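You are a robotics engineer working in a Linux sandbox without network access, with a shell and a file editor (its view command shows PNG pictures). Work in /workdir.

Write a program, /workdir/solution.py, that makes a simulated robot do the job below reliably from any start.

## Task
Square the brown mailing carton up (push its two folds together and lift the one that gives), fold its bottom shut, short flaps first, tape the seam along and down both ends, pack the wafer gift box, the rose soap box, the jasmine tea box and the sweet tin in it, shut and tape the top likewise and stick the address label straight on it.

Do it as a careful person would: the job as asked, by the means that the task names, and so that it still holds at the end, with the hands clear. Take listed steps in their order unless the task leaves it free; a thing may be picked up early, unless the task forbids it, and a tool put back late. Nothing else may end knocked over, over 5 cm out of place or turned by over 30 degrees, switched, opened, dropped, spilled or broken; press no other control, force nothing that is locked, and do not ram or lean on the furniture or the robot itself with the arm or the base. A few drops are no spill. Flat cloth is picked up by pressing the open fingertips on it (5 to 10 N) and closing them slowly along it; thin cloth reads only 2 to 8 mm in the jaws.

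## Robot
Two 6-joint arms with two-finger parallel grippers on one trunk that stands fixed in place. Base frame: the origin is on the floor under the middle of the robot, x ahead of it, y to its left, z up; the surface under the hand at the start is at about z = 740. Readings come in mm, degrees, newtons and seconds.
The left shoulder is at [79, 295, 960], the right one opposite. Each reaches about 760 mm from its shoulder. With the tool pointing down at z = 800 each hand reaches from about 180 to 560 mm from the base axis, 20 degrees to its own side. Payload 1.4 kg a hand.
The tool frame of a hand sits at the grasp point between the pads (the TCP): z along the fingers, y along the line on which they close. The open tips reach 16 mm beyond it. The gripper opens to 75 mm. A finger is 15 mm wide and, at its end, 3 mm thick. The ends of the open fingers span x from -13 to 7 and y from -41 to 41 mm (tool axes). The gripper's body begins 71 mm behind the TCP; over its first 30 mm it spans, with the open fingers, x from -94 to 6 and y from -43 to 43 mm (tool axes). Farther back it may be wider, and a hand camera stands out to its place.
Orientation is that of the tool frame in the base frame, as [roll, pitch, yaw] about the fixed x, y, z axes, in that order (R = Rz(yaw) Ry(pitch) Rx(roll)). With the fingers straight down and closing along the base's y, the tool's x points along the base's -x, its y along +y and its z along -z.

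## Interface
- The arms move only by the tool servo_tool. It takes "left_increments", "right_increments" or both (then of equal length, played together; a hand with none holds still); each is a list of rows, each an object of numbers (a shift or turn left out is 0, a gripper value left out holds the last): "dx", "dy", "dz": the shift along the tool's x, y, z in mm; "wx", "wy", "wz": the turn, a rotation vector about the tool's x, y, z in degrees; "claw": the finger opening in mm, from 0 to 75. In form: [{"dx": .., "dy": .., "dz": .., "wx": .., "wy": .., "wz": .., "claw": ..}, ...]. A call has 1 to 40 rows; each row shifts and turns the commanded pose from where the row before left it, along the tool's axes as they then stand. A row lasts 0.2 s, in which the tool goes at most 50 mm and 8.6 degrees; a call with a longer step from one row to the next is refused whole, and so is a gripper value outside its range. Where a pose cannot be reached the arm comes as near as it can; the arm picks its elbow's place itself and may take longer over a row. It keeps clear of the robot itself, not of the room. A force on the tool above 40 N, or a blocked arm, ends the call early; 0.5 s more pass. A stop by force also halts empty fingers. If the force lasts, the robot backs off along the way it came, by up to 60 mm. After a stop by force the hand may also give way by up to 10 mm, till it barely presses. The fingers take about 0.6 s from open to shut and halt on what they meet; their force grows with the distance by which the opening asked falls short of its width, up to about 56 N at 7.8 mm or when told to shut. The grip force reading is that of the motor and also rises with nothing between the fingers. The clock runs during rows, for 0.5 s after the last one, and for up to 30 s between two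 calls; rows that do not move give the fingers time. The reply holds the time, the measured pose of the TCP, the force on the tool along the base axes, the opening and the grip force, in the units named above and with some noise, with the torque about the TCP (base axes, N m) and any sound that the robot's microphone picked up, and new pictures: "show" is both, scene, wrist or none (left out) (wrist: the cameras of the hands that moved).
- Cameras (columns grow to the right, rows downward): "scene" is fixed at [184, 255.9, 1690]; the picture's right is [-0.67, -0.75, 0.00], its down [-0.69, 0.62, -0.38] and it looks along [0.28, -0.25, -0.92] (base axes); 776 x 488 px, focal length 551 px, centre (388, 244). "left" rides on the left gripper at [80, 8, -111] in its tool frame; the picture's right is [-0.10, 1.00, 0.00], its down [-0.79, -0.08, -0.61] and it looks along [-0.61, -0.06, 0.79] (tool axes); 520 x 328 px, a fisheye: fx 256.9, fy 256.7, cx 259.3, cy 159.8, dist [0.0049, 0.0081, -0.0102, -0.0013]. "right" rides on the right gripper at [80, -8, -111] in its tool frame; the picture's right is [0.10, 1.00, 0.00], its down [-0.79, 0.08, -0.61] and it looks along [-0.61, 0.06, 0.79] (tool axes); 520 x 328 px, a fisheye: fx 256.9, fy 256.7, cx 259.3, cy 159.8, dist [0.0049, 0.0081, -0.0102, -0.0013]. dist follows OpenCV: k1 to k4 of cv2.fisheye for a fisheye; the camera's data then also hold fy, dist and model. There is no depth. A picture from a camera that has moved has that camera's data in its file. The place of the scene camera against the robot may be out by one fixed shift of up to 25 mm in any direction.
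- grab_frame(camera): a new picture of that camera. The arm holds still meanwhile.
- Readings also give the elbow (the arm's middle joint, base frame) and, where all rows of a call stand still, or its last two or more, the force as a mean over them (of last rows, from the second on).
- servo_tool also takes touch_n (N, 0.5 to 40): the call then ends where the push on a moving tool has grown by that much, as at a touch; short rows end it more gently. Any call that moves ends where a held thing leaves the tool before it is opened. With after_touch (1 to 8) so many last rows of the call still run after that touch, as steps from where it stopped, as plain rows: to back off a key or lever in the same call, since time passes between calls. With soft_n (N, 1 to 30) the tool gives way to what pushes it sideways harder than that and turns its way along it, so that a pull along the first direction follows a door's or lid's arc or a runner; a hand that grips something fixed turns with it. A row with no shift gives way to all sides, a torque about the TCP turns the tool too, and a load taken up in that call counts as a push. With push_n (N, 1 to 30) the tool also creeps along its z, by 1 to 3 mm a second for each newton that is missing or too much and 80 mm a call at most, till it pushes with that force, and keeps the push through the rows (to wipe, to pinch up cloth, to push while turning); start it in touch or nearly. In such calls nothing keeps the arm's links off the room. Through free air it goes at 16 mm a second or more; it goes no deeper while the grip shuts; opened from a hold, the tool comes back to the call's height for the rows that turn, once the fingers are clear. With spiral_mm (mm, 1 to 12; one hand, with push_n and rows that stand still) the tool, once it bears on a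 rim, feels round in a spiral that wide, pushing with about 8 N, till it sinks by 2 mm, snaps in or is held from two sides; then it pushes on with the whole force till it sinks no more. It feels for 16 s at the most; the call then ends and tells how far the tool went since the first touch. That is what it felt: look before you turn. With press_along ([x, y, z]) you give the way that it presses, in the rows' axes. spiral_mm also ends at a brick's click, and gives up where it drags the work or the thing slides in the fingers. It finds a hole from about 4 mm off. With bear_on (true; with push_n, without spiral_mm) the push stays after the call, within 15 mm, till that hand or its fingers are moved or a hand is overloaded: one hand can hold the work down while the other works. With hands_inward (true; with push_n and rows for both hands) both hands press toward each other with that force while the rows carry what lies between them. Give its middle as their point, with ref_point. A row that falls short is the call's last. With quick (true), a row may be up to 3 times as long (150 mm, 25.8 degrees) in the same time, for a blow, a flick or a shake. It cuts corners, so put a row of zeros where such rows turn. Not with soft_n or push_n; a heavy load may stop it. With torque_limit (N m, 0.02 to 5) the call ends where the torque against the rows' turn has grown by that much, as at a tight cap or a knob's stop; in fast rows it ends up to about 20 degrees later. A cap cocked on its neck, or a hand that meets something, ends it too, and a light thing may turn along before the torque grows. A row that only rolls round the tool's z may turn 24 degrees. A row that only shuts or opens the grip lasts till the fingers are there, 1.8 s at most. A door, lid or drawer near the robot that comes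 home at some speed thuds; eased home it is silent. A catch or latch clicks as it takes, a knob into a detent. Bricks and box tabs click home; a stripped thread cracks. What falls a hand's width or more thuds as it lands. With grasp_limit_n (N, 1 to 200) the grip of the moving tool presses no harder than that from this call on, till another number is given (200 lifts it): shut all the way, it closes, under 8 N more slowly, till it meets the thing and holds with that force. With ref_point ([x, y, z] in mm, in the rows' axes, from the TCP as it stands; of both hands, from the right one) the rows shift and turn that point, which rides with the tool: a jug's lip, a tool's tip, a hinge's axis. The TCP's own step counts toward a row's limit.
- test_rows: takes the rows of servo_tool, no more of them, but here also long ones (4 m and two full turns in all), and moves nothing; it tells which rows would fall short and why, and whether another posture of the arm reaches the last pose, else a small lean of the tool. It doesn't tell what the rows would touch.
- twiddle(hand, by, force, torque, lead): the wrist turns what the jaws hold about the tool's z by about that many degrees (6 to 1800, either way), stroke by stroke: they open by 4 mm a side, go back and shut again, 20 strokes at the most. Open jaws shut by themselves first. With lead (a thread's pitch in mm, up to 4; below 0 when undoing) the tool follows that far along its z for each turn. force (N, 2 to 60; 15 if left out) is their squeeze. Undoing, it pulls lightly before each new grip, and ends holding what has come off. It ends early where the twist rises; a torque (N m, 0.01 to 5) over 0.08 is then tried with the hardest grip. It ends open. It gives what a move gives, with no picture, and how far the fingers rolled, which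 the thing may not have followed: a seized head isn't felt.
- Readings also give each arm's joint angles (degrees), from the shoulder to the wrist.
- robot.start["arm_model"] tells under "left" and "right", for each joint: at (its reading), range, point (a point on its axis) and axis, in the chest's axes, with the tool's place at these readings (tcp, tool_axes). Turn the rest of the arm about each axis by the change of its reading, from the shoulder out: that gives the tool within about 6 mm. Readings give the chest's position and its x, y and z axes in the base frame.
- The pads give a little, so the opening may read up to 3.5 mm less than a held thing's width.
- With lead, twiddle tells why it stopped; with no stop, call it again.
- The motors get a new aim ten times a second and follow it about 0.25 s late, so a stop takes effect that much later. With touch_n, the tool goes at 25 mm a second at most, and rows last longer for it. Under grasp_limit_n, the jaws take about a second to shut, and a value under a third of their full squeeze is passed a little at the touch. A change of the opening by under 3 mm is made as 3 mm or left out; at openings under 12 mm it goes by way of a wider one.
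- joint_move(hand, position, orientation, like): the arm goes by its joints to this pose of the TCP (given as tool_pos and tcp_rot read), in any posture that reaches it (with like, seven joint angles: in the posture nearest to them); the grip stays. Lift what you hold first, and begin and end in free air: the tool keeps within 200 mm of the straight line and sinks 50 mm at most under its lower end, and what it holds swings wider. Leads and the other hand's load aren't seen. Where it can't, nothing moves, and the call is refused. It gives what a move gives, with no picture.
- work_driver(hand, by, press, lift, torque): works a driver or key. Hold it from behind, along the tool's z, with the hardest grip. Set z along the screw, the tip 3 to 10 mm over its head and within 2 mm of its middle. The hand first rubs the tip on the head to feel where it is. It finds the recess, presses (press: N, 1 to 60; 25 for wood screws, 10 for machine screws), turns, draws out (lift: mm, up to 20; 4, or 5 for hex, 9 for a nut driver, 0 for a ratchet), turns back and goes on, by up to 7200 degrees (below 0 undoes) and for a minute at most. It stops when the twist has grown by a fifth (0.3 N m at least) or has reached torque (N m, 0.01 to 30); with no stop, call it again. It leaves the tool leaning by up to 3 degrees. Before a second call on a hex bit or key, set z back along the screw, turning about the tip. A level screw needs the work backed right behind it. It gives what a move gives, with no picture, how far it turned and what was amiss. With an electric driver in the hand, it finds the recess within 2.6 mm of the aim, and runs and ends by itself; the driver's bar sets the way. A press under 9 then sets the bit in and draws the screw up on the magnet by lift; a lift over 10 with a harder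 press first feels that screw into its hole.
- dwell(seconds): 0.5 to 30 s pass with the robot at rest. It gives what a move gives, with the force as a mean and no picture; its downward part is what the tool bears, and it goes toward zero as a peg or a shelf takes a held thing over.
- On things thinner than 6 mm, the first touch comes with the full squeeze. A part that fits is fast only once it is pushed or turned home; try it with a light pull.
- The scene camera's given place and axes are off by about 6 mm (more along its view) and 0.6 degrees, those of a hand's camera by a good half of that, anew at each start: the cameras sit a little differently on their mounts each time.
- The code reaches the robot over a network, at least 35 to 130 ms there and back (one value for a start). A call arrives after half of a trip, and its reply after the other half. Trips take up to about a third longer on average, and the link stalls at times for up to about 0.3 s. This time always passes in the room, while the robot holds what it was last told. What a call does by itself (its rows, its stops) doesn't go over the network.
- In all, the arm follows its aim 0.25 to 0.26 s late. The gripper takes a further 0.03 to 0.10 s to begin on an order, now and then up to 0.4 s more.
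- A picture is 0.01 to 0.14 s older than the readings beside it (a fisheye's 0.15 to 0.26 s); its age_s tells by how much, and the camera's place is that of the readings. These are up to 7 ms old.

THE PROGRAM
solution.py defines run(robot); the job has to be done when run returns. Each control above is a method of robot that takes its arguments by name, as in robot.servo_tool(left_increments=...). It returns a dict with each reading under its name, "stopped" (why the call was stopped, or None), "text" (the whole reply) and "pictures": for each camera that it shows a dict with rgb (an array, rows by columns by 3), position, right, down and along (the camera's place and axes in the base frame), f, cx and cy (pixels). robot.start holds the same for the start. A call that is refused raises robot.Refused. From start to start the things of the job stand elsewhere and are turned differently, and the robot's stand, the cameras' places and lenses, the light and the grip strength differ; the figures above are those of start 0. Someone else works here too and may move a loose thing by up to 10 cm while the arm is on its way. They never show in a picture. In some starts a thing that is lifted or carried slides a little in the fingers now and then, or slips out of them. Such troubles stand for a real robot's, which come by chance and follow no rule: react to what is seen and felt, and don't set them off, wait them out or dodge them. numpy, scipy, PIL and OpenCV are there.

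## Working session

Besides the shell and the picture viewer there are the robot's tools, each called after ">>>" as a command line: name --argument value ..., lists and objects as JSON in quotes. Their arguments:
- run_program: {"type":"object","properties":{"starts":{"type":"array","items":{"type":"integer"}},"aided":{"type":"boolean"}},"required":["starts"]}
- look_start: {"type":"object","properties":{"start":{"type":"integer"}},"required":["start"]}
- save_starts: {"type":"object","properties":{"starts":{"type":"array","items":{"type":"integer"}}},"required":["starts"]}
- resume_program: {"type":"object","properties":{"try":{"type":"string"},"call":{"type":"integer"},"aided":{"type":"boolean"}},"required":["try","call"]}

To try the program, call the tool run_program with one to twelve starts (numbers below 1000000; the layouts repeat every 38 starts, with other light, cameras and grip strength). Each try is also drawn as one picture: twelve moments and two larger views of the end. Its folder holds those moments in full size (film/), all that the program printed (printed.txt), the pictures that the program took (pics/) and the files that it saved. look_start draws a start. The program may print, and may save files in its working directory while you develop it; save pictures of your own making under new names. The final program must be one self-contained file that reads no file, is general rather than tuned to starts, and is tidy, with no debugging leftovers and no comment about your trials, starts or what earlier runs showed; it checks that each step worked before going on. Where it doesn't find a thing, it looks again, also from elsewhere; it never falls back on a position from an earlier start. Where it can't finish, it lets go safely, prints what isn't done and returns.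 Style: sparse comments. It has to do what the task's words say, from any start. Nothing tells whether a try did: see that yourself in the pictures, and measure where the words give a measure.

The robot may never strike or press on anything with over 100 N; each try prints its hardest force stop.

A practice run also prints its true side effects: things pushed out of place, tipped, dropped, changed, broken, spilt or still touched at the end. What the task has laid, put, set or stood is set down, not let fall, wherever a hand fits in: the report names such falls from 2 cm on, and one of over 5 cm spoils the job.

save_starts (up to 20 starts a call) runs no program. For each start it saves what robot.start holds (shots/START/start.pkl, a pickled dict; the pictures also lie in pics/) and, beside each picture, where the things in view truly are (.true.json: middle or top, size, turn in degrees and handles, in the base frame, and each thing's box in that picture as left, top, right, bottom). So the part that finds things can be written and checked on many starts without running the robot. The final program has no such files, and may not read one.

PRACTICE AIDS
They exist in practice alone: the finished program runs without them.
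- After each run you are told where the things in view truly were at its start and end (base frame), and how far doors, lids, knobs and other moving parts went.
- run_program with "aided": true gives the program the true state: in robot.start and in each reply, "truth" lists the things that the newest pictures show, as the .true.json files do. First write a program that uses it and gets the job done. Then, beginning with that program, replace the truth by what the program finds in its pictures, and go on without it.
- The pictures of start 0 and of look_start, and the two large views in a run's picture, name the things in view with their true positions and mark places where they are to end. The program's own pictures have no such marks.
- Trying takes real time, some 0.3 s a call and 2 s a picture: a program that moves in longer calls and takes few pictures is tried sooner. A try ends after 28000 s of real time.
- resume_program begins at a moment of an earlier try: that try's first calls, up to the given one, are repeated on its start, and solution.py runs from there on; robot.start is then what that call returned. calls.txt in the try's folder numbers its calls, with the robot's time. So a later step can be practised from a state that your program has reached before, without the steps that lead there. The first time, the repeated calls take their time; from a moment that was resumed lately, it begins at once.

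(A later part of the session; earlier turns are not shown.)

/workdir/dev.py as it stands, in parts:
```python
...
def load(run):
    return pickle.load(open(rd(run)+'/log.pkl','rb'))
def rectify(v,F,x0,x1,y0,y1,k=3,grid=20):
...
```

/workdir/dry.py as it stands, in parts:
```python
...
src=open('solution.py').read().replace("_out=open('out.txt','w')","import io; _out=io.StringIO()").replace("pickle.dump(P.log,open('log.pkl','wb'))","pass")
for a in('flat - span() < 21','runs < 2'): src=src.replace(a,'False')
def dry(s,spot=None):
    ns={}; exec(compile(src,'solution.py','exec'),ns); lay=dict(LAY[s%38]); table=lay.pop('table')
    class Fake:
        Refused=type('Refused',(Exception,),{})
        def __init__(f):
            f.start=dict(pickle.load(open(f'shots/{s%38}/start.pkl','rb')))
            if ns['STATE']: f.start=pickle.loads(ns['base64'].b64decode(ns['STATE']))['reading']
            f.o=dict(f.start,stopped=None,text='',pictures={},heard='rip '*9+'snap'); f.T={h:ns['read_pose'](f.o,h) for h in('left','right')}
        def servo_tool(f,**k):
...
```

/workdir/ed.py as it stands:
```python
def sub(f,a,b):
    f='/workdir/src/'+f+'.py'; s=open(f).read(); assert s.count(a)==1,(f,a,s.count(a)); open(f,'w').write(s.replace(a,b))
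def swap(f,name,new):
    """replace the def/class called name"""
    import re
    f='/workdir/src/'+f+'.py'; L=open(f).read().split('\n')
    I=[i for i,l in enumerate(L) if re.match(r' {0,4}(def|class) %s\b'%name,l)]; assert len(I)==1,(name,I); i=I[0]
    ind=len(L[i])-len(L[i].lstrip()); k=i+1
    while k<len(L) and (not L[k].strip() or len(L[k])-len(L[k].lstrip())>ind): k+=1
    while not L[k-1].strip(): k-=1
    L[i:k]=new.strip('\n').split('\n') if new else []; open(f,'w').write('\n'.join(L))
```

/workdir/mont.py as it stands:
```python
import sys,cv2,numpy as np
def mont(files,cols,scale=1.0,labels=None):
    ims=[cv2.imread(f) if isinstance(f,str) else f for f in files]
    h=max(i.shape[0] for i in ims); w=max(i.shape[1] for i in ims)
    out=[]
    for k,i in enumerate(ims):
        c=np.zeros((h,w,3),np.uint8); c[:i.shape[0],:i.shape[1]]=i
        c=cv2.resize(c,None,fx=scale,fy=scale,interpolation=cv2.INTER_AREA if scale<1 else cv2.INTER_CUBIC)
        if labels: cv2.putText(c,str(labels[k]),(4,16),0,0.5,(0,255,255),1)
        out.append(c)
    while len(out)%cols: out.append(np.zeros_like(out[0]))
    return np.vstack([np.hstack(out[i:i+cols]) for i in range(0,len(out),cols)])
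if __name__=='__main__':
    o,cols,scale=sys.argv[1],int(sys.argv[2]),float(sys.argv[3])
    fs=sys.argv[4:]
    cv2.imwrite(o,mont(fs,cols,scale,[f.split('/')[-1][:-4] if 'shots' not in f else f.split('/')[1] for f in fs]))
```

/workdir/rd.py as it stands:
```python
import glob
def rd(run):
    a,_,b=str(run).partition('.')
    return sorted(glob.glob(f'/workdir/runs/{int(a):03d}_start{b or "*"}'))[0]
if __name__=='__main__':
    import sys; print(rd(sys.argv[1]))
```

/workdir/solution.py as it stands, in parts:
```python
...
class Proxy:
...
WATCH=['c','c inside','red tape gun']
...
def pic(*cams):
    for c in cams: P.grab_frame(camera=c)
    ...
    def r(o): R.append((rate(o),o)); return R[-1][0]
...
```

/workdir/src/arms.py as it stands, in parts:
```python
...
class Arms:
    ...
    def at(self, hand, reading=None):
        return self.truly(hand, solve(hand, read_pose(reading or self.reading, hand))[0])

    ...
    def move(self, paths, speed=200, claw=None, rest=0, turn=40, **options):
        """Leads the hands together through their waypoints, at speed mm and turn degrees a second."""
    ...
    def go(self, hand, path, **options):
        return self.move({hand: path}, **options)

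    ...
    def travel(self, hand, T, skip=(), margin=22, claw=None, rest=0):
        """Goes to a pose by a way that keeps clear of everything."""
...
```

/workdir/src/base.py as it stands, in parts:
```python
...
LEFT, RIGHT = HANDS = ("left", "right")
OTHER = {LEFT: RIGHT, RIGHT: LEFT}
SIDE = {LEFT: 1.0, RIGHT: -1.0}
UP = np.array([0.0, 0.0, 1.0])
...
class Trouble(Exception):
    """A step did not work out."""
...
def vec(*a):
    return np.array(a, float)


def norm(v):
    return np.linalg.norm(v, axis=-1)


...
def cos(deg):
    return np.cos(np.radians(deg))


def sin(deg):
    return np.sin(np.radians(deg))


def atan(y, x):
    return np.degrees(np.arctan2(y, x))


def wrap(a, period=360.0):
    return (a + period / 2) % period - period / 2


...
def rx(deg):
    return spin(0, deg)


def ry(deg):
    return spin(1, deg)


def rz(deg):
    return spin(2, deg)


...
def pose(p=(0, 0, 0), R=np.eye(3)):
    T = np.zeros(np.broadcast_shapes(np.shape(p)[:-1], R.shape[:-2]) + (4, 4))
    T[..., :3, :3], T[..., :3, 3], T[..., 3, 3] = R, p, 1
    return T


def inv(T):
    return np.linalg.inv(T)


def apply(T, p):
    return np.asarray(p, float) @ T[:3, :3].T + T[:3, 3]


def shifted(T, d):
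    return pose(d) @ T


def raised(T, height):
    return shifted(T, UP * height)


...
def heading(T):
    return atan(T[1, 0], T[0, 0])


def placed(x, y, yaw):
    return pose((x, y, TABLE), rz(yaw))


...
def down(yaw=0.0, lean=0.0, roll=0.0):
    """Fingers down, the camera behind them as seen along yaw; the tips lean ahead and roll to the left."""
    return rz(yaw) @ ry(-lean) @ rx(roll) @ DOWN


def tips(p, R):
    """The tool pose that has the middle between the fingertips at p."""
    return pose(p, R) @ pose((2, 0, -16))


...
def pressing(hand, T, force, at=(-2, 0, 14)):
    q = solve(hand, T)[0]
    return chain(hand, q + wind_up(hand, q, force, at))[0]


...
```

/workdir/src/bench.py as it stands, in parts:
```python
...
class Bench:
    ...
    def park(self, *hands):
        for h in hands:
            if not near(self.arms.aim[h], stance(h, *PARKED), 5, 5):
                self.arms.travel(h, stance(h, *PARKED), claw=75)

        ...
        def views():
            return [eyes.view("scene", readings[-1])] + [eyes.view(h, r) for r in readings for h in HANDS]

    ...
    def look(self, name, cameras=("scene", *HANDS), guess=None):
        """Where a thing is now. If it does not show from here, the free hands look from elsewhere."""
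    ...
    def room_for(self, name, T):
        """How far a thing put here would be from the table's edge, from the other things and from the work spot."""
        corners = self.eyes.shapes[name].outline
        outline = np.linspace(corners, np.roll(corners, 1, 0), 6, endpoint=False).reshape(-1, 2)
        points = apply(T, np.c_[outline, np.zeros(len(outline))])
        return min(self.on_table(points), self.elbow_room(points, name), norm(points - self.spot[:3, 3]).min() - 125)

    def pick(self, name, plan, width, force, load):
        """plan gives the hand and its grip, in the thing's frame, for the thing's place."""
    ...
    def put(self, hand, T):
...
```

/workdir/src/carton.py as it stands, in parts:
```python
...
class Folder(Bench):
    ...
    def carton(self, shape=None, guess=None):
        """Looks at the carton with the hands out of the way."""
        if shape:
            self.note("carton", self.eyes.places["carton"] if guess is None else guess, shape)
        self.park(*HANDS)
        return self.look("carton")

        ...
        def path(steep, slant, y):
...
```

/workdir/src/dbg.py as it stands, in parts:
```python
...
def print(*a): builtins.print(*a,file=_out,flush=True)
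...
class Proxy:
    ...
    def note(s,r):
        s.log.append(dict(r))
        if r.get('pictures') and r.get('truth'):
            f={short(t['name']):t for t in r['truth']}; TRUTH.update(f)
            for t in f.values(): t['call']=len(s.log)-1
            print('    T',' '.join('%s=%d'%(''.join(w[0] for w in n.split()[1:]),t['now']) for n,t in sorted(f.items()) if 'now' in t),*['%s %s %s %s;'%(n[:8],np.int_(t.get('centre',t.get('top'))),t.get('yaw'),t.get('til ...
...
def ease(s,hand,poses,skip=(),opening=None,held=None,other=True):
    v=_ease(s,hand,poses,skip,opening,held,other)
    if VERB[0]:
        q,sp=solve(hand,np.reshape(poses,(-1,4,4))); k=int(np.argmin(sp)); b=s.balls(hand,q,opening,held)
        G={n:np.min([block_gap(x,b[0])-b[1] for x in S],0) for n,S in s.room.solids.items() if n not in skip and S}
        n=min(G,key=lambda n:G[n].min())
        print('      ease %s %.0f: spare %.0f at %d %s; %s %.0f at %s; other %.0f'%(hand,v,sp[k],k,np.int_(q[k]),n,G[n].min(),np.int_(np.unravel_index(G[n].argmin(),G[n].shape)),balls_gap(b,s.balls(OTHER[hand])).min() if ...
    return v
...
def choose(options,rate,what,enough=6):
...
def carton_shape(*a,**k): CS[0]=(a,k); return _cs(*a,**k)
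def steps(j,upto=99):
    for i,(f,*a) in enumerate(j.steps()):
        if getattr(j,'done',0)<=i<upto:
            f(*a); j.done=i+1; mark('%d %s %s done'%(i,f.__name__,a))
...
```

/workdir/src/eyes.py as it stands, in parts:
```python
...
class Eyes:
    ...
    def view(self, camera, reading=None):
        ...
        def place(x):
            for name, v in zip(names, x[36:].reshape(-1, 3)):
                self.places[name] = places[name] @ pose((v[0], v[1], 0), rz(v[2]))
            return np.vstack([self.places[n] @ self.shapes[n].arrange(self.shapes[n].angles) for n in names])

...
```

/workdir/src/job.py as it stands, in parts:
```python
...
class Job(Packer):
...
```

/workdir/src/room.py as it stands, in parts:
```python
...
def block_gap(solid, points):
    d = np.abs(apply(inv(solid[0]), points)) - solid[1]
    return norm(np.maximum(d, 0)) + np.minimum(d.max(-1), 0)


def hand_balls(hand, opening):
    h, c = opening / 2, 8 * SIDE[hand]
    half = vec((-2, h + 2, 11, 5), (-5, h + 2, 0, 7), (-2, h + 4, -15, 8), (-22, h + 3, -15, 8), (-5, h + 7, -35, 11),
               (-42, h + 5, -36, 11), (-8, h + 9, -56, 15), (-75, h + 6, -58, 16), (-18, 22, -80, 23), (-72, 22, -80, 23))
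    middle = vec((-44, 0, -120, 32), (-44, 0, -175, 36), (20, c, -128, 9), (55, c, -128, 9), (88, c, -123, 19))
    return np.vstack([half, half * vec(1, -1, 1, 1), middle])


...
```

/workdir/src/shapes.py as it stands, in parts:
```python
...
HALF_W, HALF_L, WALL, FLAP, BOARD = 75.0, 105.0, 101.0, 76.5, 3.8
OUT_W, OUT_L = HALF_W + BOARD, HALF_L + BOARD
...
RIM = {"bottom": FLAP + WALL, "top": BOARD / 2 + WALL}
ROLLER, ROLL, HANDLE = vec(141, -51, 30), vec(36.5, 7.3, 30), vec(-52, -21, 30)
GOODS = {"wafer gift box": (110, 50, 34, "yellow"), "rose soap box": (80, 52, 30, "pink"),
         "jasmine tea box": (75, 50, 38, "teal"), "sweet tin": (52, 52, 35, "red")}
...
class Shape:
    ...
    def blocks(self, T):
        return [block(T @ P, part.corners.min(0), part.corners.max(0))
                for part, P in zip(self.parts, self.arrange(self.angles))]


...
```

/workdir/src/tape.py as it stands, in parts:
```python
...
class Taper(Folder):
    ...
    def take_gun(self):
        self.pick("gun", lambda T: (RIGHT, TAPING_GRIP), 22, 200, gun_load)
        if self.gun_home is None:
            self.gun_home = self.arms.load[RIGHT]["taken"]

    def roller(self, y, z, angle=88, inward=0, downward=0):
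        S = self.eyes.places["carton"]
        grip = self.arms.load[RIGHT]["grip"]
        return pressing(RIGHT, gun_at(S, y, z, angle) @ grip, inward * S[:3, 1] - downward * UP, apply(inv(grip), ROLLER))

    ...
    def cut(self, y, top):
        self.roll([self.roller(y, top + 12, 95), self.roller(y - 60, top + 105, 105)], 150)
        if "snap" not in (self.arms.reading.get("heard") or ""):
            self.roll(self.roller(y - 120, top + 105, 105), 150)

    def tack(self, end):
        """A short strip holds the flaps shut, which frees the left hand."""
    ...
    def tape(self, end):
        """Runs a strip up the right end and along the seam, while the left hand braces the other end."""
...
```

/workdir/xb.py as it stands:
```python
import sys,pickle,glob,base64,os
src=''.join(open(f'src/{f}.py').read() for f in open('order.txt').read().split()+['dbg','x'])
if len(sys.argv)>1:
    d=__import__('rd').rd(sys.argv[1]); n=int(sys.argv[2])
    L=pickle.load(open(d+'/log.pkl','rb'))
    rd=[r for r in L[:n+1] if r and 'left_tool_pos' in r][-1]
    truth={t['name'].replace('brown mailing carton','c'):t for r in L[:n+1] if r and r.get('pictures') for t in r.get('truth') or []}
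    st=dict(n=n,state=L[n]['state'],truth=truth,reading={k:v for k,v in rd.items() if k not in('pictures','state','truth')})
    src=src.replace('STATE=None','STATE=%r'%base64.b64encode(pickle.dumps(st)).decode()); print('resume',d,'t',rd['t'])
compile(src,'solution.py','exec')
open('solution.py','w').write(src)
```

View /workdir/v/a.png

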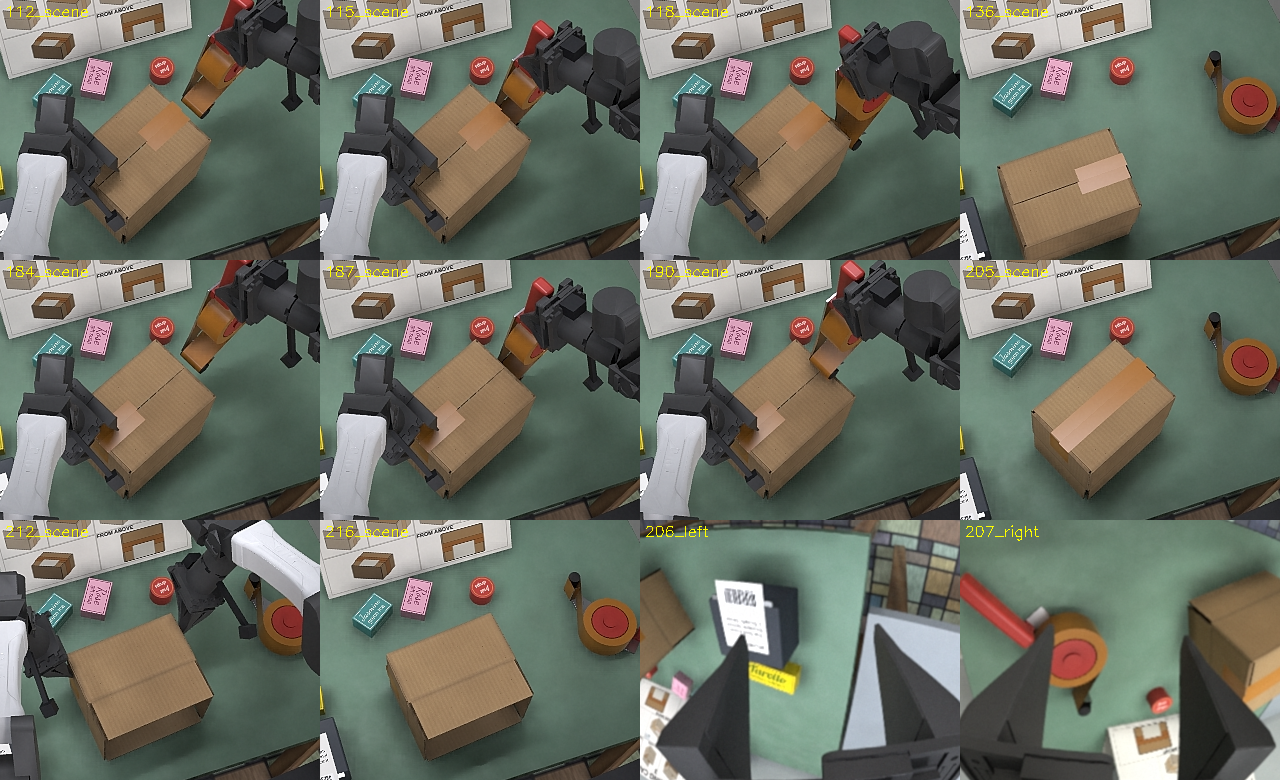

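```bash
cd /workdir && cat >> dev.py <<'E'
def job_at(run,k):
    """Job with the state at call k, and that moment's views."""
    L=load(run); n=max(i for i in range(k+1) if L[i] and 'left_tool_pos' in L[i]); r=dict(L[n]); r['pictures']=dict(r.get('pictures') or {})
    for x in L[n+1:]:
        if 'left_tool_pos' in x: break
        r['pictures'].update(x['pictures'])
    class R: start=r
    j=Job(R); st=L[k]['state']
    for n,o in dict(job=j,arms=j.arms,room=j.room,eyes=j.eyes).items(): o.__dict__.update(st.get(n,{}))
    if st.get('shape'):
        (a,kw),an=st['shape']; j.eyes.shapes['carton']=carton_shape(*a,**kw); j.eyes.shapes['carton'].angles=an
    return j,{c:j.eyes.view(c) for c in r['pictures']}
E
python3 - <<'E'
from dev import *
L=load('49')
print([(i,list(r['pictures'])) for i,r in enumerate(L) if r and r.get('pictures')][-22:])
ims=[]
for k in (146,181):
    j,V=job_at('49',k); S=j.eyes.places['carton']
    for c,side in (('scene',1),('left',1),('right',-1)):
        F=S@pose((0,side*OUT_L,177.5),rz(90+90*side)@rx(90))
        ims.append(rectify(V[c],F,-80,80,-110,10,2))
cv2.imwrite('v/a.png',mont(ims,3,1,['']*6))
E
```

```text
[(143, ['scene', 'left', 'right']), (144, ['scene']), (145, ['left']), (146, ['right']), (147, ['scene', 'right']), (148, ['scene']), (149, ['right']), (158, ['scene']), (159, ['right']), (161, ['scene']), (164, ['scene']), (170, ['scene']), (171, ['left']), (178, ['scene', 'left', 'right']), (179, ['scene']), (180, ['left']), (181, ['right']), (186, ['scene']), (189, ['scene', 'left', 'right']), (190, ['scene']), (191, ['left']), (192, ['right'])]
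```

View /workdir/v/a.png

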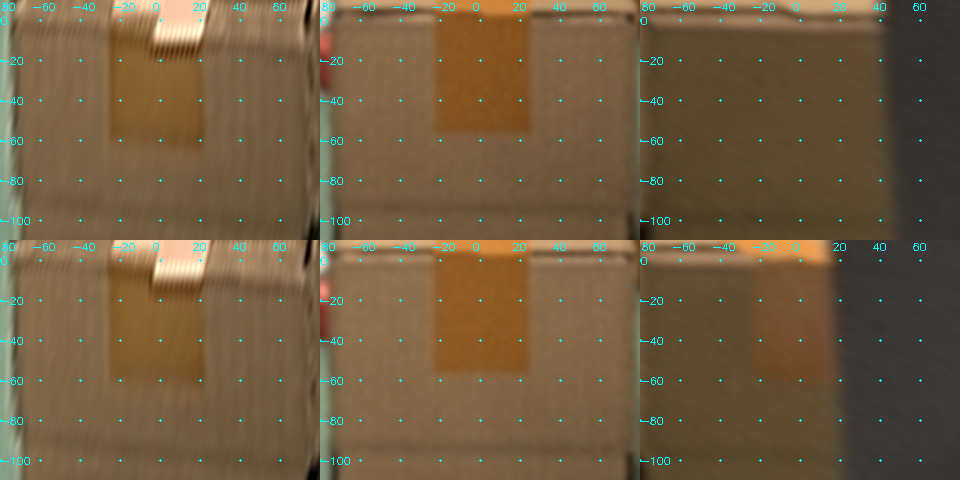

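```bash
cd /workdir
cat > /tmp/p.py <<'E'
import os; os.environ['OMP_NUM_THREADS']='1'
import sys; sys.path.insert(0,'/workdir')
from dev import *
from scipy.optimize import minimize
sol=carton_shape('top').blocks(pose())
sol=[s for i,s in enumerate(sol) if i%3!=2]
def gap(name,hand,yaw,lean,x,y,z,roll,pitch,op=None):
    l,w,h,_=GOODS[name]
    G=pose((x,y,z),ry(roll)@rx(pitch)); T=G@pose((0,0,0),rz(yaw))@tips((0,0,h-15),down(0,lean))
    b=hand_balls(hand,op or w); P=apply(T,b[:,:3])
    C=apply(G,list(product((-w/2,w/2),(-l/2,l/2),(0,h))))
    return min(min((block_gap(s,P)-b[:,3]).min(),block_gap(s,C).min()) for s in sol)
for name in ('wafer gift box','rose soap box'):
  for lean in (-12,-20,-28):
    print(name,lean)
    for z in (190,160,130,100,75,55,35,14):
        best=max((gap(name,LEFT,-90,lean,0,y,z,0,0),y) for y in range(-20,70,3))
        rng=[y for y in range(-40,80,2) if gap(name,LEFT,-90,lean,0,y,z,0,0)>4]
        out=[]
        for roll in (-15,-8,0,8,15):
            xs=[x for x in range(-50,51,2) if gap(name,LEFT,-90,lean,x,best[1],z,roll,0)>4]
            out.append((roll,min(xs,default=None),max(xs,default=None)))
        print('  z',z,'best %.0f y %d'%best,(min(rng,default=None),max(rng,default=None)),out)
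E
python3 /tmp/p.py
```

```text
wafer gift box -12
  z 190 best 51 y 1 (-40, 78) [(-15, -50, 50), (-8, -50, 50), (0, -50, 50), (8, -50, 50), (15, -50, 50)]
  z 160 best 43 y 4 (-40, 78) [(-15, -30, 46), (-8, -34, 46), (0, -40, 40), (8, -46, 34), (15, -46, 30)]
  z 130 best 31 y 19 (-40, 78) [(-15, -12, 46), (-8, -22, 40), (0, -34, 34), (8, -40, 22), (15, -46, 12)]
  z 100 best 25 y 25 (2, 78) [(-15, 0, 44), (-8, -10, 34), (0, -24, 24), (8, -34, 10), (15, -44, 0)]
  z 75 best 22 y 28 (12, 78) [(-15, 2, 44), (-8, -10, 34), (0, -22, 22), (8, -34, 10), (15, -44, -2)]
  z 55 best 22 y 28 (12, 78) [(-15, 2, 44), (-8, -10, 34), (0, -22, 22), (8, -34, 10), (15, -44, -2)]
  z 35 best 20 y 28 (12, 78) [(-15, 2, 44), (-8, -10, 34), (0, -22, 22), (8, -34, 10), (15, -44, -2)]
  z 14 best 11 y 19 (12, 72) [(-15, 8, 44), (-8, -10, 34), (0, -22, 22), (8, -34, 10), (15, -44, -8)]
wafer gift box -20
  z 190 best 51 y 1 (-40, 78) [(-15, -50, 50), (-8, -50, 50), (0, -50, 50), (8, -50, 50), (15, -50, 50)]
  z 160 best 38 y 10 (-40, 78) [(-15, -30, 46), (-8, -34, 46), (0, -40, 40), (8, -46, 34), (15, -46, 30)]
  z 130 best 25 y 25 (-38, 78) [(-15, -8, 46), (-8, -16, 40), (0, -28, 28), (8, -40, 16), (15, -46, 8)]
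  z 100 best 16 y 34 (20, 78) [(-15, 0, 40), (-8, -10, 32), (0, -22, 22), (8, -32, 10), (15, -40, 0)]
  z 75 best 16 y 34 (22, 78) [(-15, 2, 40), (-8, -10, 32), (0, -22, 22), (8, -32, 10), (15, -40, -2)]
  z 55 best 16 y 34 (22, 78) [(-15, 2, 40), (-8, -10, 32), (0, -22, 22), (8, -32, 10), (15, -40, -2)]
  z 35 best 16 y 34 (22, 78) [(-15, 2, 40), (-8, -10, 32), (0, -22, 22), (8, -32, 10), (15, -40, -2)]
  z 14 best 10 y 40 (32, 46) [(-15, 12, 40), (-8, -10, 32), (0, -22, 22), (8, -32, 10), (15, -40, -12)]
wafer gift box -28
  z 190 best 50 y 1 (-40, 78) [(-15, -50, 50), (-8, -50, 50), (0, -50, 50), (8, -50, 50), (15, -50, 50)]
  z 160 best 28 y 22 (-40, 78) [(-15, -30, 46), (-8, -36, 46), (0, -38, 38), (8, -46, 36), (15, -46, 30)]
  z 130 best 16 y 31 (-30, 78) [(-15, -10, 38), (-8, -16, 30), (0, -24, 24), (8, -30, 16), (15, -38, 10)]
  z 100 best 13 y 67 (-30, 78) [(-15, -2, 38), (-8, -10, 30), (0, -22, 22), (8, -30, 10), (15, -38, 2)]
  z 75 best 13 y 67 (30, 78) [(-15, 0, 38), (-8, -10, 30), (0, -22, 22), (8, -30, 10), (15, -38, 0)]
  z 55 best 13 y 67 (32, 78) [(-15, 0, 38), (-8, -10, 30), (0, -22, 22), (8, -30, 10), (15, -38, 0)]
  z 35 best 13 y 67 (58, 78) [(-15, 6, 38), (-8, -10, 30), (0, -22, 22), (8, -30, 10), (15, -38, -6)]
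  z 14 best 10 y 67 (62, 78) [(-15, 10, 38), (-8, -10, 30), (0, -22, 22), (8, -30, 10), (15, -38, -10)]
rose soap box -12
  z 190 best 50 y 1 (-40, 78) [(-15, -48, 50), (-8, -50, 50), (0, -50, 50), (8, -50, 50), (15, -50, 48)]
  z 160 best 41 y 22 (-40, 78) [(-15, -28, 44), (-8, -34, 42), (0, -38, 38), (8, -42, 34), (15, -44, 28)]
  z 130 best 33 y 31 (-40, 78) [(-15, -8, 44), (-8, -20, 38), (0, -30, 30), (8, -38, 20), (15, -44, 8)]
  z 100 best 25 y 37 (2, 78) [(-15, 0, 42), (-8, -8, 32), (0, -20, 20), (8, -32, 8), (15, -42, 0)]
  z 75 best 25 y 40 (12, 78) [(-15, 2, 42), (-8, -8, 32), (0, -20, 20), (8, -32, 8), (15, -42, -2)]
  z 55 best 25 y 40 (12, 78) [(-15, 2, 42), (-8, -8, 32), (0, -20, 20), (8, -32, 8), (15, -42, -2)]
  z 35 best 18 y 25 (12, 78) [(-15, 2, 42), (-8, -8, 32), (0, -20, 20), (8, -32, 8), (15, -42, -2)]
  z 14 best 10 y 16 (12, 24) [(-15, 10, 42), (-8, -8, 32), (0, -20, 20), (8, -32, 8), (15, -42, -10)]
rose soap box -20
  z 190 best 50 y 1 (-40, 78) [(-15, -48, 50), (-8, -50, 50), (0, -50, 50), (8, -50, 50), (15, -50, 48)]
  z 160 best 40 y 22 (-40, 78) [(-15, -28, 44), (-8, -32, 40), (0, -38, 38), (8, -40, 32), (15, -44, 28)]
  z 130 best 28 y 34 (-34, 78) [(-15, -8, 44), (-8, -14, 36), (0, -24, 24), (8, -36, 14), (15, -44, 8)]
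  z 100 best 24 y 40 (20, 78) [(-15, 0, 38), (-8, -10, 30), (0, -20, 20), (8, -30, 10), (15, -38, 0)]
  z 75 best 23 y 40 (22, 78) [(-15, 0, 38), (-8, -10, 30), (0, -20, 20), (8, -30, 10), (15, -38, 0)]
  z 55 best 23 y 40 (22, 78) [(-15, 0, 38), (-8, -10, 30), (0, -20, 20), (8, -30, 10), (15, -38, 0)]
  z 35 best 22 y 43 (22, 78) [(-15, 0, 38), (-8, -10, 30), (0, -20, 20), (8, -30, 10), (15, -38, 0)]
  z 14 best 11 y 43 (36, 50) [(-15, 12, 38), (-8, -10, 30), (0, -20, 20), (8, -30, 10), (15, -38, -12)]
rose soap box -28
  z 190 best 49 y 16 (-40, 78) [(-15, -48, 50), (-8, -50, 50), (0, -50, 50), (8, -50, 50), (15, -50, 48)]
  z 160 best 33 y 31 (-40, 78) [(-15, -20, 44), (-8, -32, 40), (0, -38, 38), (8, -40, 32), (15, -44, 20)]
  z 130 best 22 y 43 (-30, 78) [(-15, -8, 36), (-8, -16, 28), (0, -22, 22), (8, -28, 16), (15, -36, 8)]
  z 100 best 19 y 46 (30, 78) [(-15, -2, 36), (-8, -10, 28), (0, -20, 20), (8, -28, 10), (15, -36, 2)]
  z 75 best 19 y 46 (30, 78) [(-15, -2, 36), (-8, -10, 28), (0, -20, 20), (8, -28, 10), (15, -36, 2)]
  z 55 best 16 y 49 (32, 78) [(-15, -2, 36), (-8, -10, 28), (0, -20, 20), (8, -28, 10), (15, -36, 2)]
  z 35 best 7 y 58 (54, 78) [(-15, 6, 36), (-8, -10, 28), (0, -20, 20), (8, -28, 10), (15, -36, -6)]
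  z 14 best 3 y 61 (74, 78) [(-15, None, None), (-8, None, None), (0, None, None), (8, None, None), (15, None, None)]
```

```bash
cd /workdir && cat > /tmp/e.py <<'E'
import sys; sys.path.insert(0,'/workdir')
from ed import sub,swap
swap('tape','tack','''    def tack(self, end):
        """A short strip holds the flaps shut, which frees the left hand."""
        arms, top = self.arms, RIM[end] + 14
        self.take_gun()
        arms.travel(RIGHT, self.roller(-97, top + 45))
        runs = self.roll([self.roller(-97, top + 5), self.roller(-97, top, 88, 0, PRESS)], rest=1)
        runs += self.roll([self.roller(y, top, 88, DRAG, PRESS) for y in (-80, -55, -30)])
        self.cut(-30, top)
        if runs < 2:
            raise Trouble("the tape did not take")
        arms.go(LEFT, shifted(arms.at(LEFT), 60 * UP + 40 * self.eyes.places["carton"][:3, 1]), speed=100)
''')
swap('tape','tape','''    def tape(self, end):
        """Runs a strip up the right end and along the seam, while the left hand braces the other end."""
        arms, S = self.arms, self.eyes.places["carton"]
        rim, top, wall = RIM[end], RIM[end] + 14, -OUT_L - 12

        def brace(lean, out=0, above=0):
            return S @ tips((0, OUT_L + out - 30 * cos(25), rim + BOARD + above - 30 * sin(25)), down(0, lean, -25))

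        def both(*stages, **options):
            arms.move({RIGHT: [self.roller(y, z, 92, n) for y, z, n in stages],
                       LEFT: [pressing(LEFT, brace(lean), -9 * UP - 0.7 * n * S[:3, 1]) for y, z, n in stages]}, **options)

        if not arms.load[RIGHT]:
            self.take_gun()
        arms.travel(RIGHT, self.roller(wall - 35, rim - 20, 92))
        lean = choose((0, 12, 24), lambda l: arms.ease(LEFT, [brace(l), brace(l, 14, 50)], ("carton",), 60), "brace the carton")
        arms.travel(LEFT, brace(lean, 14, 50), claw=60)
        arms.move({LEFT: [brace(lean, 14, 5), pressing(LEFT, brace(lean, 8), -5 * UP)],
                   RIGHT: self.roller(wall - 20, rim - 68, 92)}, speed=70)
        both((wall - 4, rim - 68, 0), (wall, rim - 68, 5.5), speed=60, rest=1)
        both(*[(wall, z, 5.5) for z in (rim - 48, rim - 28, rim - 6)], speed=40)
        edge = self.roller_at()[1] + 4
        both((edge - 8, rim + 2, 3), (edge - 4, top + 12, DRAG), (edge + 6, top + 12, DRAG), speed=60, rest=1)
        self.roll([self.roller(edge + 6, top, 88, DRAG, n) for n in (0, PRESS)], 80)
        pic('scene')
        if self.roller_at()[2] < top - 12:
            raise Trouble("the roller did not get over the edge")
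        along = self.roll([self.roller(y, top, 88, DRAG, PRESS) for y in (-70, -35, -10)])
        arms.go(LEFT, [brace(lean, 8), brace(lean, 20, 50)], speed=100)
        self.park(LEFT)
        along += self.roll([self.roller(y, top, 88, DRAG, PRESS) for y in (25, 60, edge + 200)])
        self.cut(edge + 200, top)
        print('runs', along)
        self.put(RIGHT, arms.load[RIGHT]["taken"])
''')
sub('tape','''    def roll(self, path''','''    def roller_at(self):
        return apply(inv(self.eyes.places["carton"]) @ self.arms.at(RIGHT) @ inv(self.arms.load[RIGHT]["grip"]), ROLLER)

    def roll(self, path''')
sub('tape','''down(180, -20))
''','''down(180, -20))
PRESS, DRAG = 6.5, 1.0
''')
E
python3 /tmp/e.py
cat > src/pack.py <<'E'


# ---------------------------------------------------------------- packing

# Row (far or near), partner in the row, distance from the middle along the seam, and the fingers' own distance.
SLOTS = {"wafer gift box": (1, "sweet tin", 46, 41), "rose soap box": (-1, "jasmine tea box", 54, 42),
         "jasmine tea box": (-1, "rose soap box", 54, 42), "sweet tin": (1, "wafer gift box", 48, 48)}


class Packer(Taper):
    """Puts the goods into the open carton in two rows. Each hand fills the half on its own side."""

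    def __init__(self, robot):
        super().__init__(robot)
        self.packed = {}

    def good_grip(self, name, yaw, lean, along=0, roll=0, skew=0):
        return pose((0, 0, 0), rz(yaw)) @ tips((along, 0, GOODS[name][2] - 15), down(skew, lean, roll))

    def packing_grip(self, name, yaw):
        """The hand only fits into the carton with its camera's side raised."""
        _, _, middle, fingers = SLOTS[name]
        return self.good_grip(name, yaw, -fingers / 2.05, middle - fingers)

    def good_ease(self, name, hand, tool):
        return self.arms.ease(hand, [tool, raised(tool, 75)], (name,), 75, other=False)

    def take_good(self, name, plan):
        length, width, height, _ = GOODS[name]

        def load(grip):
            middles = apply(inv(grip), list(product((17 - length / 2, 0, length / 2 - 17), (-10, 10), [height / 2])))
            return dict(balls=np.c_[middles, np.full(6, 22)], weight=1, middle=middles.mean(0))

        return self.pick(name, plan, width, 12, load)

    def way_in(self, name, hand, tilt):
        """From above the carton's middle, where the flaps leave most room, down to the good's place."""
        row, _, y, _ = SLOTS[name]
        x, y, z, roll = vec((tilt, y - 18, 205, tilt), (tilt, y - 14, 150, 0.7 * tilt), (0, y - 7, 100, 0), (22 * row, y - 5, 72, 15 * row),
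                            (34 * row, y - 3, 54, 15 * row), (34 * row, y, 15, 15 * row)).T
        return (self.eyes.places["carton"] @ pose(np.c_[x, SIDE[hand] * y, z], ry(-roll))
                @ self.packing_grip(name, -90 * SIDE[hand]))

    def grip_yaws(self, name):
        return range(0, 360, 180 if GOODS[name][0] > GOODS[name][1] else 30)

    def direct_grip(self, name, hand, T):
        """The best grip for taking a good from there straight into the carton, after its rating."""
        grips = [self.packing_grip(name, yaw) for yaw in self.grip_yaws(name)]
        return max(((self.good_ease(name, hand, T @ grip), grip) for grip in grips), key=lambda pair: pair[0])

    def bring_near(self, name, packer):
        """Fetches a good, askew and by its end if need be, to a place from which it can be packed."""
        end = 22 - GOODS[name][0] / 2
        manners = sorted(product((0, end), (0, 10, -10, 20, -20, 30, -30), (0, 12, -12, 24, -24)),
                         key=lambda m: (m[0] != 0) + abs(m[1]) ** 1.5 + abs(m[2]) ** 1.5)

        def plan(T):
            nonlocal grip, goal
            (along, roll, skew), lean, hand, yaw = choose(
                product(manners, (10, 30, 42, 50), (packer, OTHER[packer]), self.grip_yaws(name)),
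                lambda o: self.good_ease(name, o[2], T @ self.good_grip(name, o[3], o[1], *o[0])), "fetch the " + name, 1.5)
            grip = self.good_grip(name, yaw, lean, along)
            spots = sorted(product(range(200, 640, 35), range(-560, 520, 35)), key=lambda p: norm(T[:2, 3] - p))
            places = (placed(*p, turn) for p in spots if self.room_for(name, placed(*p, 0)) > -15 for turn in range(0, 360, 20))

            def rate(P):
                score = self.good_ease(name, hand, P @ grip) + 3
                score = min(score, self.room_for(name, P) / 2 - 3) if score > 0 else score - 50
                return min(score, self.direct_grip(name, packer, P)[0] + 2) if score > 0 else score - 50

            goal = choose(places, rate, "set the %s down" % name)
            return hand, self.good_grip(name, yaw, lean, along, roll, skew)

        grip = goal = None
        hand, _ = self.take_good(name, plan)
        self.arms.load[hand]["grip"] = grip
        self.put(hand, goal)

    def pack(self, name):
        arms, partner = self.arms, SLOTS[name][1]
        self.carton()
        T = self.look(name)
        hand = OTHER[self.packed[partner]] if partner in self.packed else LEFT if T[1, 3] > self.eyes.places[partner][1, 3] else RIGHT
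        tilt = choose((8, 14, 20), lambda t: arms.ease(hand, self.way_in(name, hand, t), ("carton",), other=False), "reach into the carton")
        if self.direct_grip(name, hand, T)[0] < 2:
            self.bring_near(name, hand)

        def plan(T):
            score, grip = self.direct_grip(name, hand, T)
            if score < -2:
                raise Trouble("the %s is out of reach" % name)
            return hand, grip

        self.take_good(name, plan)
        path = self.way_in(name, hand, tilt)
        arms.travel(hand, path[0])
        arms.go(hand, path[1:-1], speed=90)
        arms.go(hand, path[-1], speed=60, rest=1)
        print('   at', (inv(self.eyes.places["carton"]) @ arms.at(hand))[:3, 3], 'for', (inv(self.eyes.places["carton"]) @ path[-1])[:3, 3])
        pic('scene', hand)
        arms.load[hand] = None
        arms.grip(hand, GOODS[name][1] + 7)
        self.packed[name] = hand
        arms.go(hand, path[-2::-1], speed=120)
E
python3 - <<'E'
import sys; sys.path.insert(0,'/workdir')
from ed import sub
sub('dbg',"WATCH=['c','c inside','red tape gun']","WATCH=['c inside']")
E
cat > src/x.py <<'E'
def main(j):
    WATCH.extend(GOODS)
    steps(j,25)
E
python3 xb.py 49 199 && python3 dry.py 35 | grep -v "      gun" | tail -50
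```

```text
resume /workdir/runs/049_start35 t 392.6
=== 13 ready_gun [] done at call 199
   chose reach into the carton -106.9 20 (3, 0.0s)
      ease left -107: spare -61 at 0 [-51  68  13 112  65  11]; robot 17 at [ 5 33]; other 999
Traceback (most recent call last):
  File "solution.py", line 1668, in run
    try: main(j)
         ~~~~^^^
  File "solution.py", line 1719, in main
    steps(j,25)
    ~~~~~^^^^^^
  File "solution.py", line 1700, in steps
    f(*a); j.done=i+1; mark('%d %s %s done'%(i,f.__name__,a))
    ~^^^^
  File "solution.py", line 1571, in pack
    tilt = choose((8, 14, 20), lambda t: arms.ease(hand, self.way_in(name, hand, t), ("carton",), other=False), "reach into the carton")
  File "solution.py", line 1688, in choose
    try: return _choose(options,r,what,enough)
                ~~~~~~~^^^^^^^^^^^^^^^^^^^^^^^
  File "solution.py", line 669, in choose
    raise Trouble("no room or reach to " + what)
Trouble: no room or reach to reach into the carton

=== end at call 200
spot [420. -50.]
['#200 park/travel l t 396.2 [286 427 981] e [-4  7 -4] F [ 2.8 -2.1  0.7] op 75.0']
```

```bash
cd /workdir && cat > /tmp/e.py <<'E'
import sys; sys.path.insert(0,'/workdir')
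from ed import sub,swap
sub('pack','in two rows. Each hand fills the half on its own side.','with the right hand, in two rows.')
swap('pack','way_in','''    def way_in(self, name, side, tilt):
        """From above the carton's middle, where the flaps leave most room, down to the good's place."""
        row, _, y, _ = SLOTS[name]
        x, y, z, roll = vec((tilt, y - 18, 205, tilt), (tilt, y - 14, 150, 0.7 * tilt), (0, y - 7, 100, 0), (22 * row, y - 5, 72, 15 * row),
                            (34 * row, y - 3, 54, 15 * row), (34 * row, y, 15, 15 * row)).T
        return self.eyes.places["carton"] @ pose(np.c_[x, side * y, z], ry(-roll)) @ self.packing_grip(name, -90 * side)
''')
swap('pack','direct_grip','''    def direct_grip(self, name, T):
        """The best grip for taking a good from there straight into the carton, after its rating."""
        grips = [self.packing_grip(name, yaw) for yaw in self.grip_yaws(name)]
        return max(((self.good_ease(name, RIGHT, T @ grip), grip) for grip in grips), key=lambda pair: pair[0])
''')
sub('pack','def bring_near(self, name, packer)','def bring_near(self, name)')
sub('pack','(packer, OTHER[packer])','(RIGHT, LEFT)')
sub('pack','self.direct_grip(name, packer, P)','self.direct_grip(name, P)')
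swap('pack','pack','''    def pack(self, name):
        arms, side = self.arms, SLOTS[name][1]
        self.carton()
        tilt = choose((8, 14, 20), lambda t: arms.ease(RIGHT, self.way_in(name, side, t), ("carton",)), "reach into the carton")
        if self.direct_grip(name, self.look(name))[0] < 2:
            self.bring_near(name)

        def plan(T):
            score, grip = self.direct_grip(name, T)
            if score < -2:
                raise Trouble("the %s is out of reach" % name)
            return RIGHT, grip

        self.take_good(name, plan)
        path = self.way_in(name, side, tilt)
        arms.travel(RIGHT, path[0])
        arms.go(RIGHT, path[1:-1], speed=90)
        arms.go(RIGHT, path[-1], speed=60, rest=1)
        print('   at', (inv(self.eyes.places["carton"]) @ arms.at(RIGHT))[:3, 3], 'for', (inv(self.eyes.places["carton"]) @ path[-1])[:3, 3])
        pic('scene', RIGHT)
        arms.load[RIGHT] = None
        arms.grip(RIGHT, GOODS[name][1] + 7)
        arms.go(RIGHT, path[-2::-1], speed=120)
''')
sub('pack','''    def __init__(self, robot):
        super().__init__(robot)
        self.packed = {}

''','')
sub('pack','''# Row (far or near), partner in the row, distance from the middle along the seam, and the fingers' own distance.
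SLOTS = {"wafer gift box": (1, "sweet tin", 46, 41), "rose soap box": (-1, "jasmine tea box", 54, 42),
         "jasmine tea box": (-1, "rose soap box", 54, 42), "sweet tin": (1, "wafer gift box", 48, 48)}''','''# Row (far, near), side (left, right), and how far along the seam the good and the fingers are from the middle.
SLOTS = {"wafer gift box": (1, 1, 46, 41), "rose soap box": (-1, 1, 54, 42),
         "jasmine tea box": (-1, -1, 54, 42), "sweet tin": (1, -1, 48, 48)}''')
sub('carton','''        upright = self.spot @ pose((-OUT_W, 0, 0), ry(90)) @ pose(-heel)
''','''        spot = self.spot if end == "bottom" else self.packing_spot()
        upright = spot @ pose((-OUT_W, 0, 0), ry(90)) @ pose(-heel)
''')
sub('carton','yaw = s * wrap(heading(self.spot) - heading(F))','yaw = s * wrap(heading(spot) - heading(F))')
sub('carton','''        self.note("carton", self.spot, carton_shape(end, leeway=(15, 3, 3, 3, 3)))''','''        self.note("carton", spot, carton_shape(end, leeway=(15, 3, 3, 3, 3)))''')
sub('carton','''    def carton(self, shape''','''    def packing_spot(self):
        """The work spot, with the carton's long side facing the right shoulder."""
        x, y = self.spot[:2, 3]
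        return placed(x, y, atan(y + 300, x - 60) - 3)

    def carton(self, shape''')
sub('carton','(0, 15, -15, -30), (170,)','(15, 0, -15, -30), (170,)')
E
python3 /tmp/e.py; python3 xb.py && python3 dry.py 35 | grep -v "      gun" | sed -n '/=== 10/,$p'
```

```text
(no output)
```

```bash
cd /workdir && python3 dry.py 35 | grep -v "      gun" | tail -12; sed -i "s/'runs < 2'/'runs < 2','self.roller_at()[2] < top - 12'/" dry.py;  sed -i "s/^def dry(s,spot=None):/src=src.replace('edge = self.roller_at()[1] + 4','edge = wall + 4')\ndef dry(s,spot=None):/" dry.py; python3 dry.py 35 | grep -v "      gun" | sed -n '/=== 10/,$p'
```

```text
    steps(j,25)
    ~~~~~^^^^^^
  File "solution.py", line 1698, in steps
    f(*a); j.done=i+1; mark('%d %s %s done'%(i,f.__name__,a))
    ~^^^^
  File "solution.py", line 1484, in tape
    raise Trouble("the roller did not get over the edge")
Trouble: the roller did not get over the edge

=== end at call 75
spot [420. -50.]
['#74 tape/roll r t 177.0 [ 436 -112 1108] e [12  4 38] F [ 0.4 -0.8  0.2] op 22']
=== 10 tape ['bottom'] done at call 129
   chose turn the carton over 13.8 ((30 -10 0) 0 170) (2, 0.0s)
=== 11 tip_over [] done at call 136
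   chose stand the carton up 10.7 (0 25 45 left) (2, 0.0s)
=== 12 stand_up ['top'] done at call 145
=== 13 ready_gun [] done at call 145
   chose reach into the carton 11.3 8 (1, 0.0s)
   chose fetch the wafer gift box 5.5 ((0 0 0) 10 left 0) (3, 0.0s)
   chose set the wafer gift box down 4.9 T(340,140,740,0) (3114, 1.6s)
   at [28.  38.6 53. ] for [25.  37.4 48.5]
=== 14 pack ['wafer gift box'] done at call 169
   chose reach into the carton 7.5 8 (1, 0.0s)
   chose fetch the rose soap box 1.3 ((0 10 -12) 50 left 180) (1120, 0.4s)
   chose set the rose soap box down 6.7 T(340,-210,740,140) (1466, 0.8s)
   at [-25.7  39.8  48.3] for [-26.1  38.3  44.6]
=== 15 pack ['rose soap box'] done at call 194
   chose reach into the carton 1.6 8 (3, 0.0s)
   chose fetch the jasmine tea box 8.7 ((0 0 0) 50 left 0) (15, 0.0s)
   chose set the jasmine tea box down 6.8 T(340,-210,740,-40) (2033, 1.2s)
   at [-23.9 -39.7  56. ] for [-24.  -38.3  52.4]
=== 16 pack ['jasmine tea box'] done at call 219
   chose reach into the carton 8.4 8 (1, 0.0s)
   chose fetch the sweet tin 9.7 ((0 0 0) 30 right 270) (34, 0.0s)
   chose set the sweet tin down 7.7 T(585,-175,740,140) (62, 0.1s)
   at [ 27.4 -44.5  53.6] for [ 24.8 -43.5  49.3]
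=== 17 pack ['sweet tin'] done at call 243
   chose fold the short flaps 13.9 10 (1, 0.0s)
=== 18 fold_short ['top'] done at call 253
   chose fold the long flaps 10.0 0 (1, 0.0s)
=== 19 fold_long ['top'] done at call 263
=== 20 tack ['top'] done at call 273
   chose brace the carton 35.4 0 (1, 0.0s)
runs 18
=== 21 tape ['top'] done at call 293
   chose turn the carton 21.3 (64.0 -70.0 -46.0 46.0 78.8) (1, 0.0s)
   chose turn the carton 17.8 (0.0 -44.0 -44.0 20.0 108.8) (1, 0.0s)
=== 22 turn [200] done at call 310
   chose brace the carton 35.4 0 (1, 0.0s)
runs 18
=== 23 tape ['top'] done at call 335
   chose move the tape gun 33.6 (T(411,-414,740,6) 12) (1, 0.0s)
=== 24 return_gun [] done at call 347
=== end at call 347
spot [420. -50.]
['#347 shift_gun/put r t 754.2 [ 363 -441  847] e [ 2 -1  2] F [ 0.4 -0.8  0.2] op 56.0']
```

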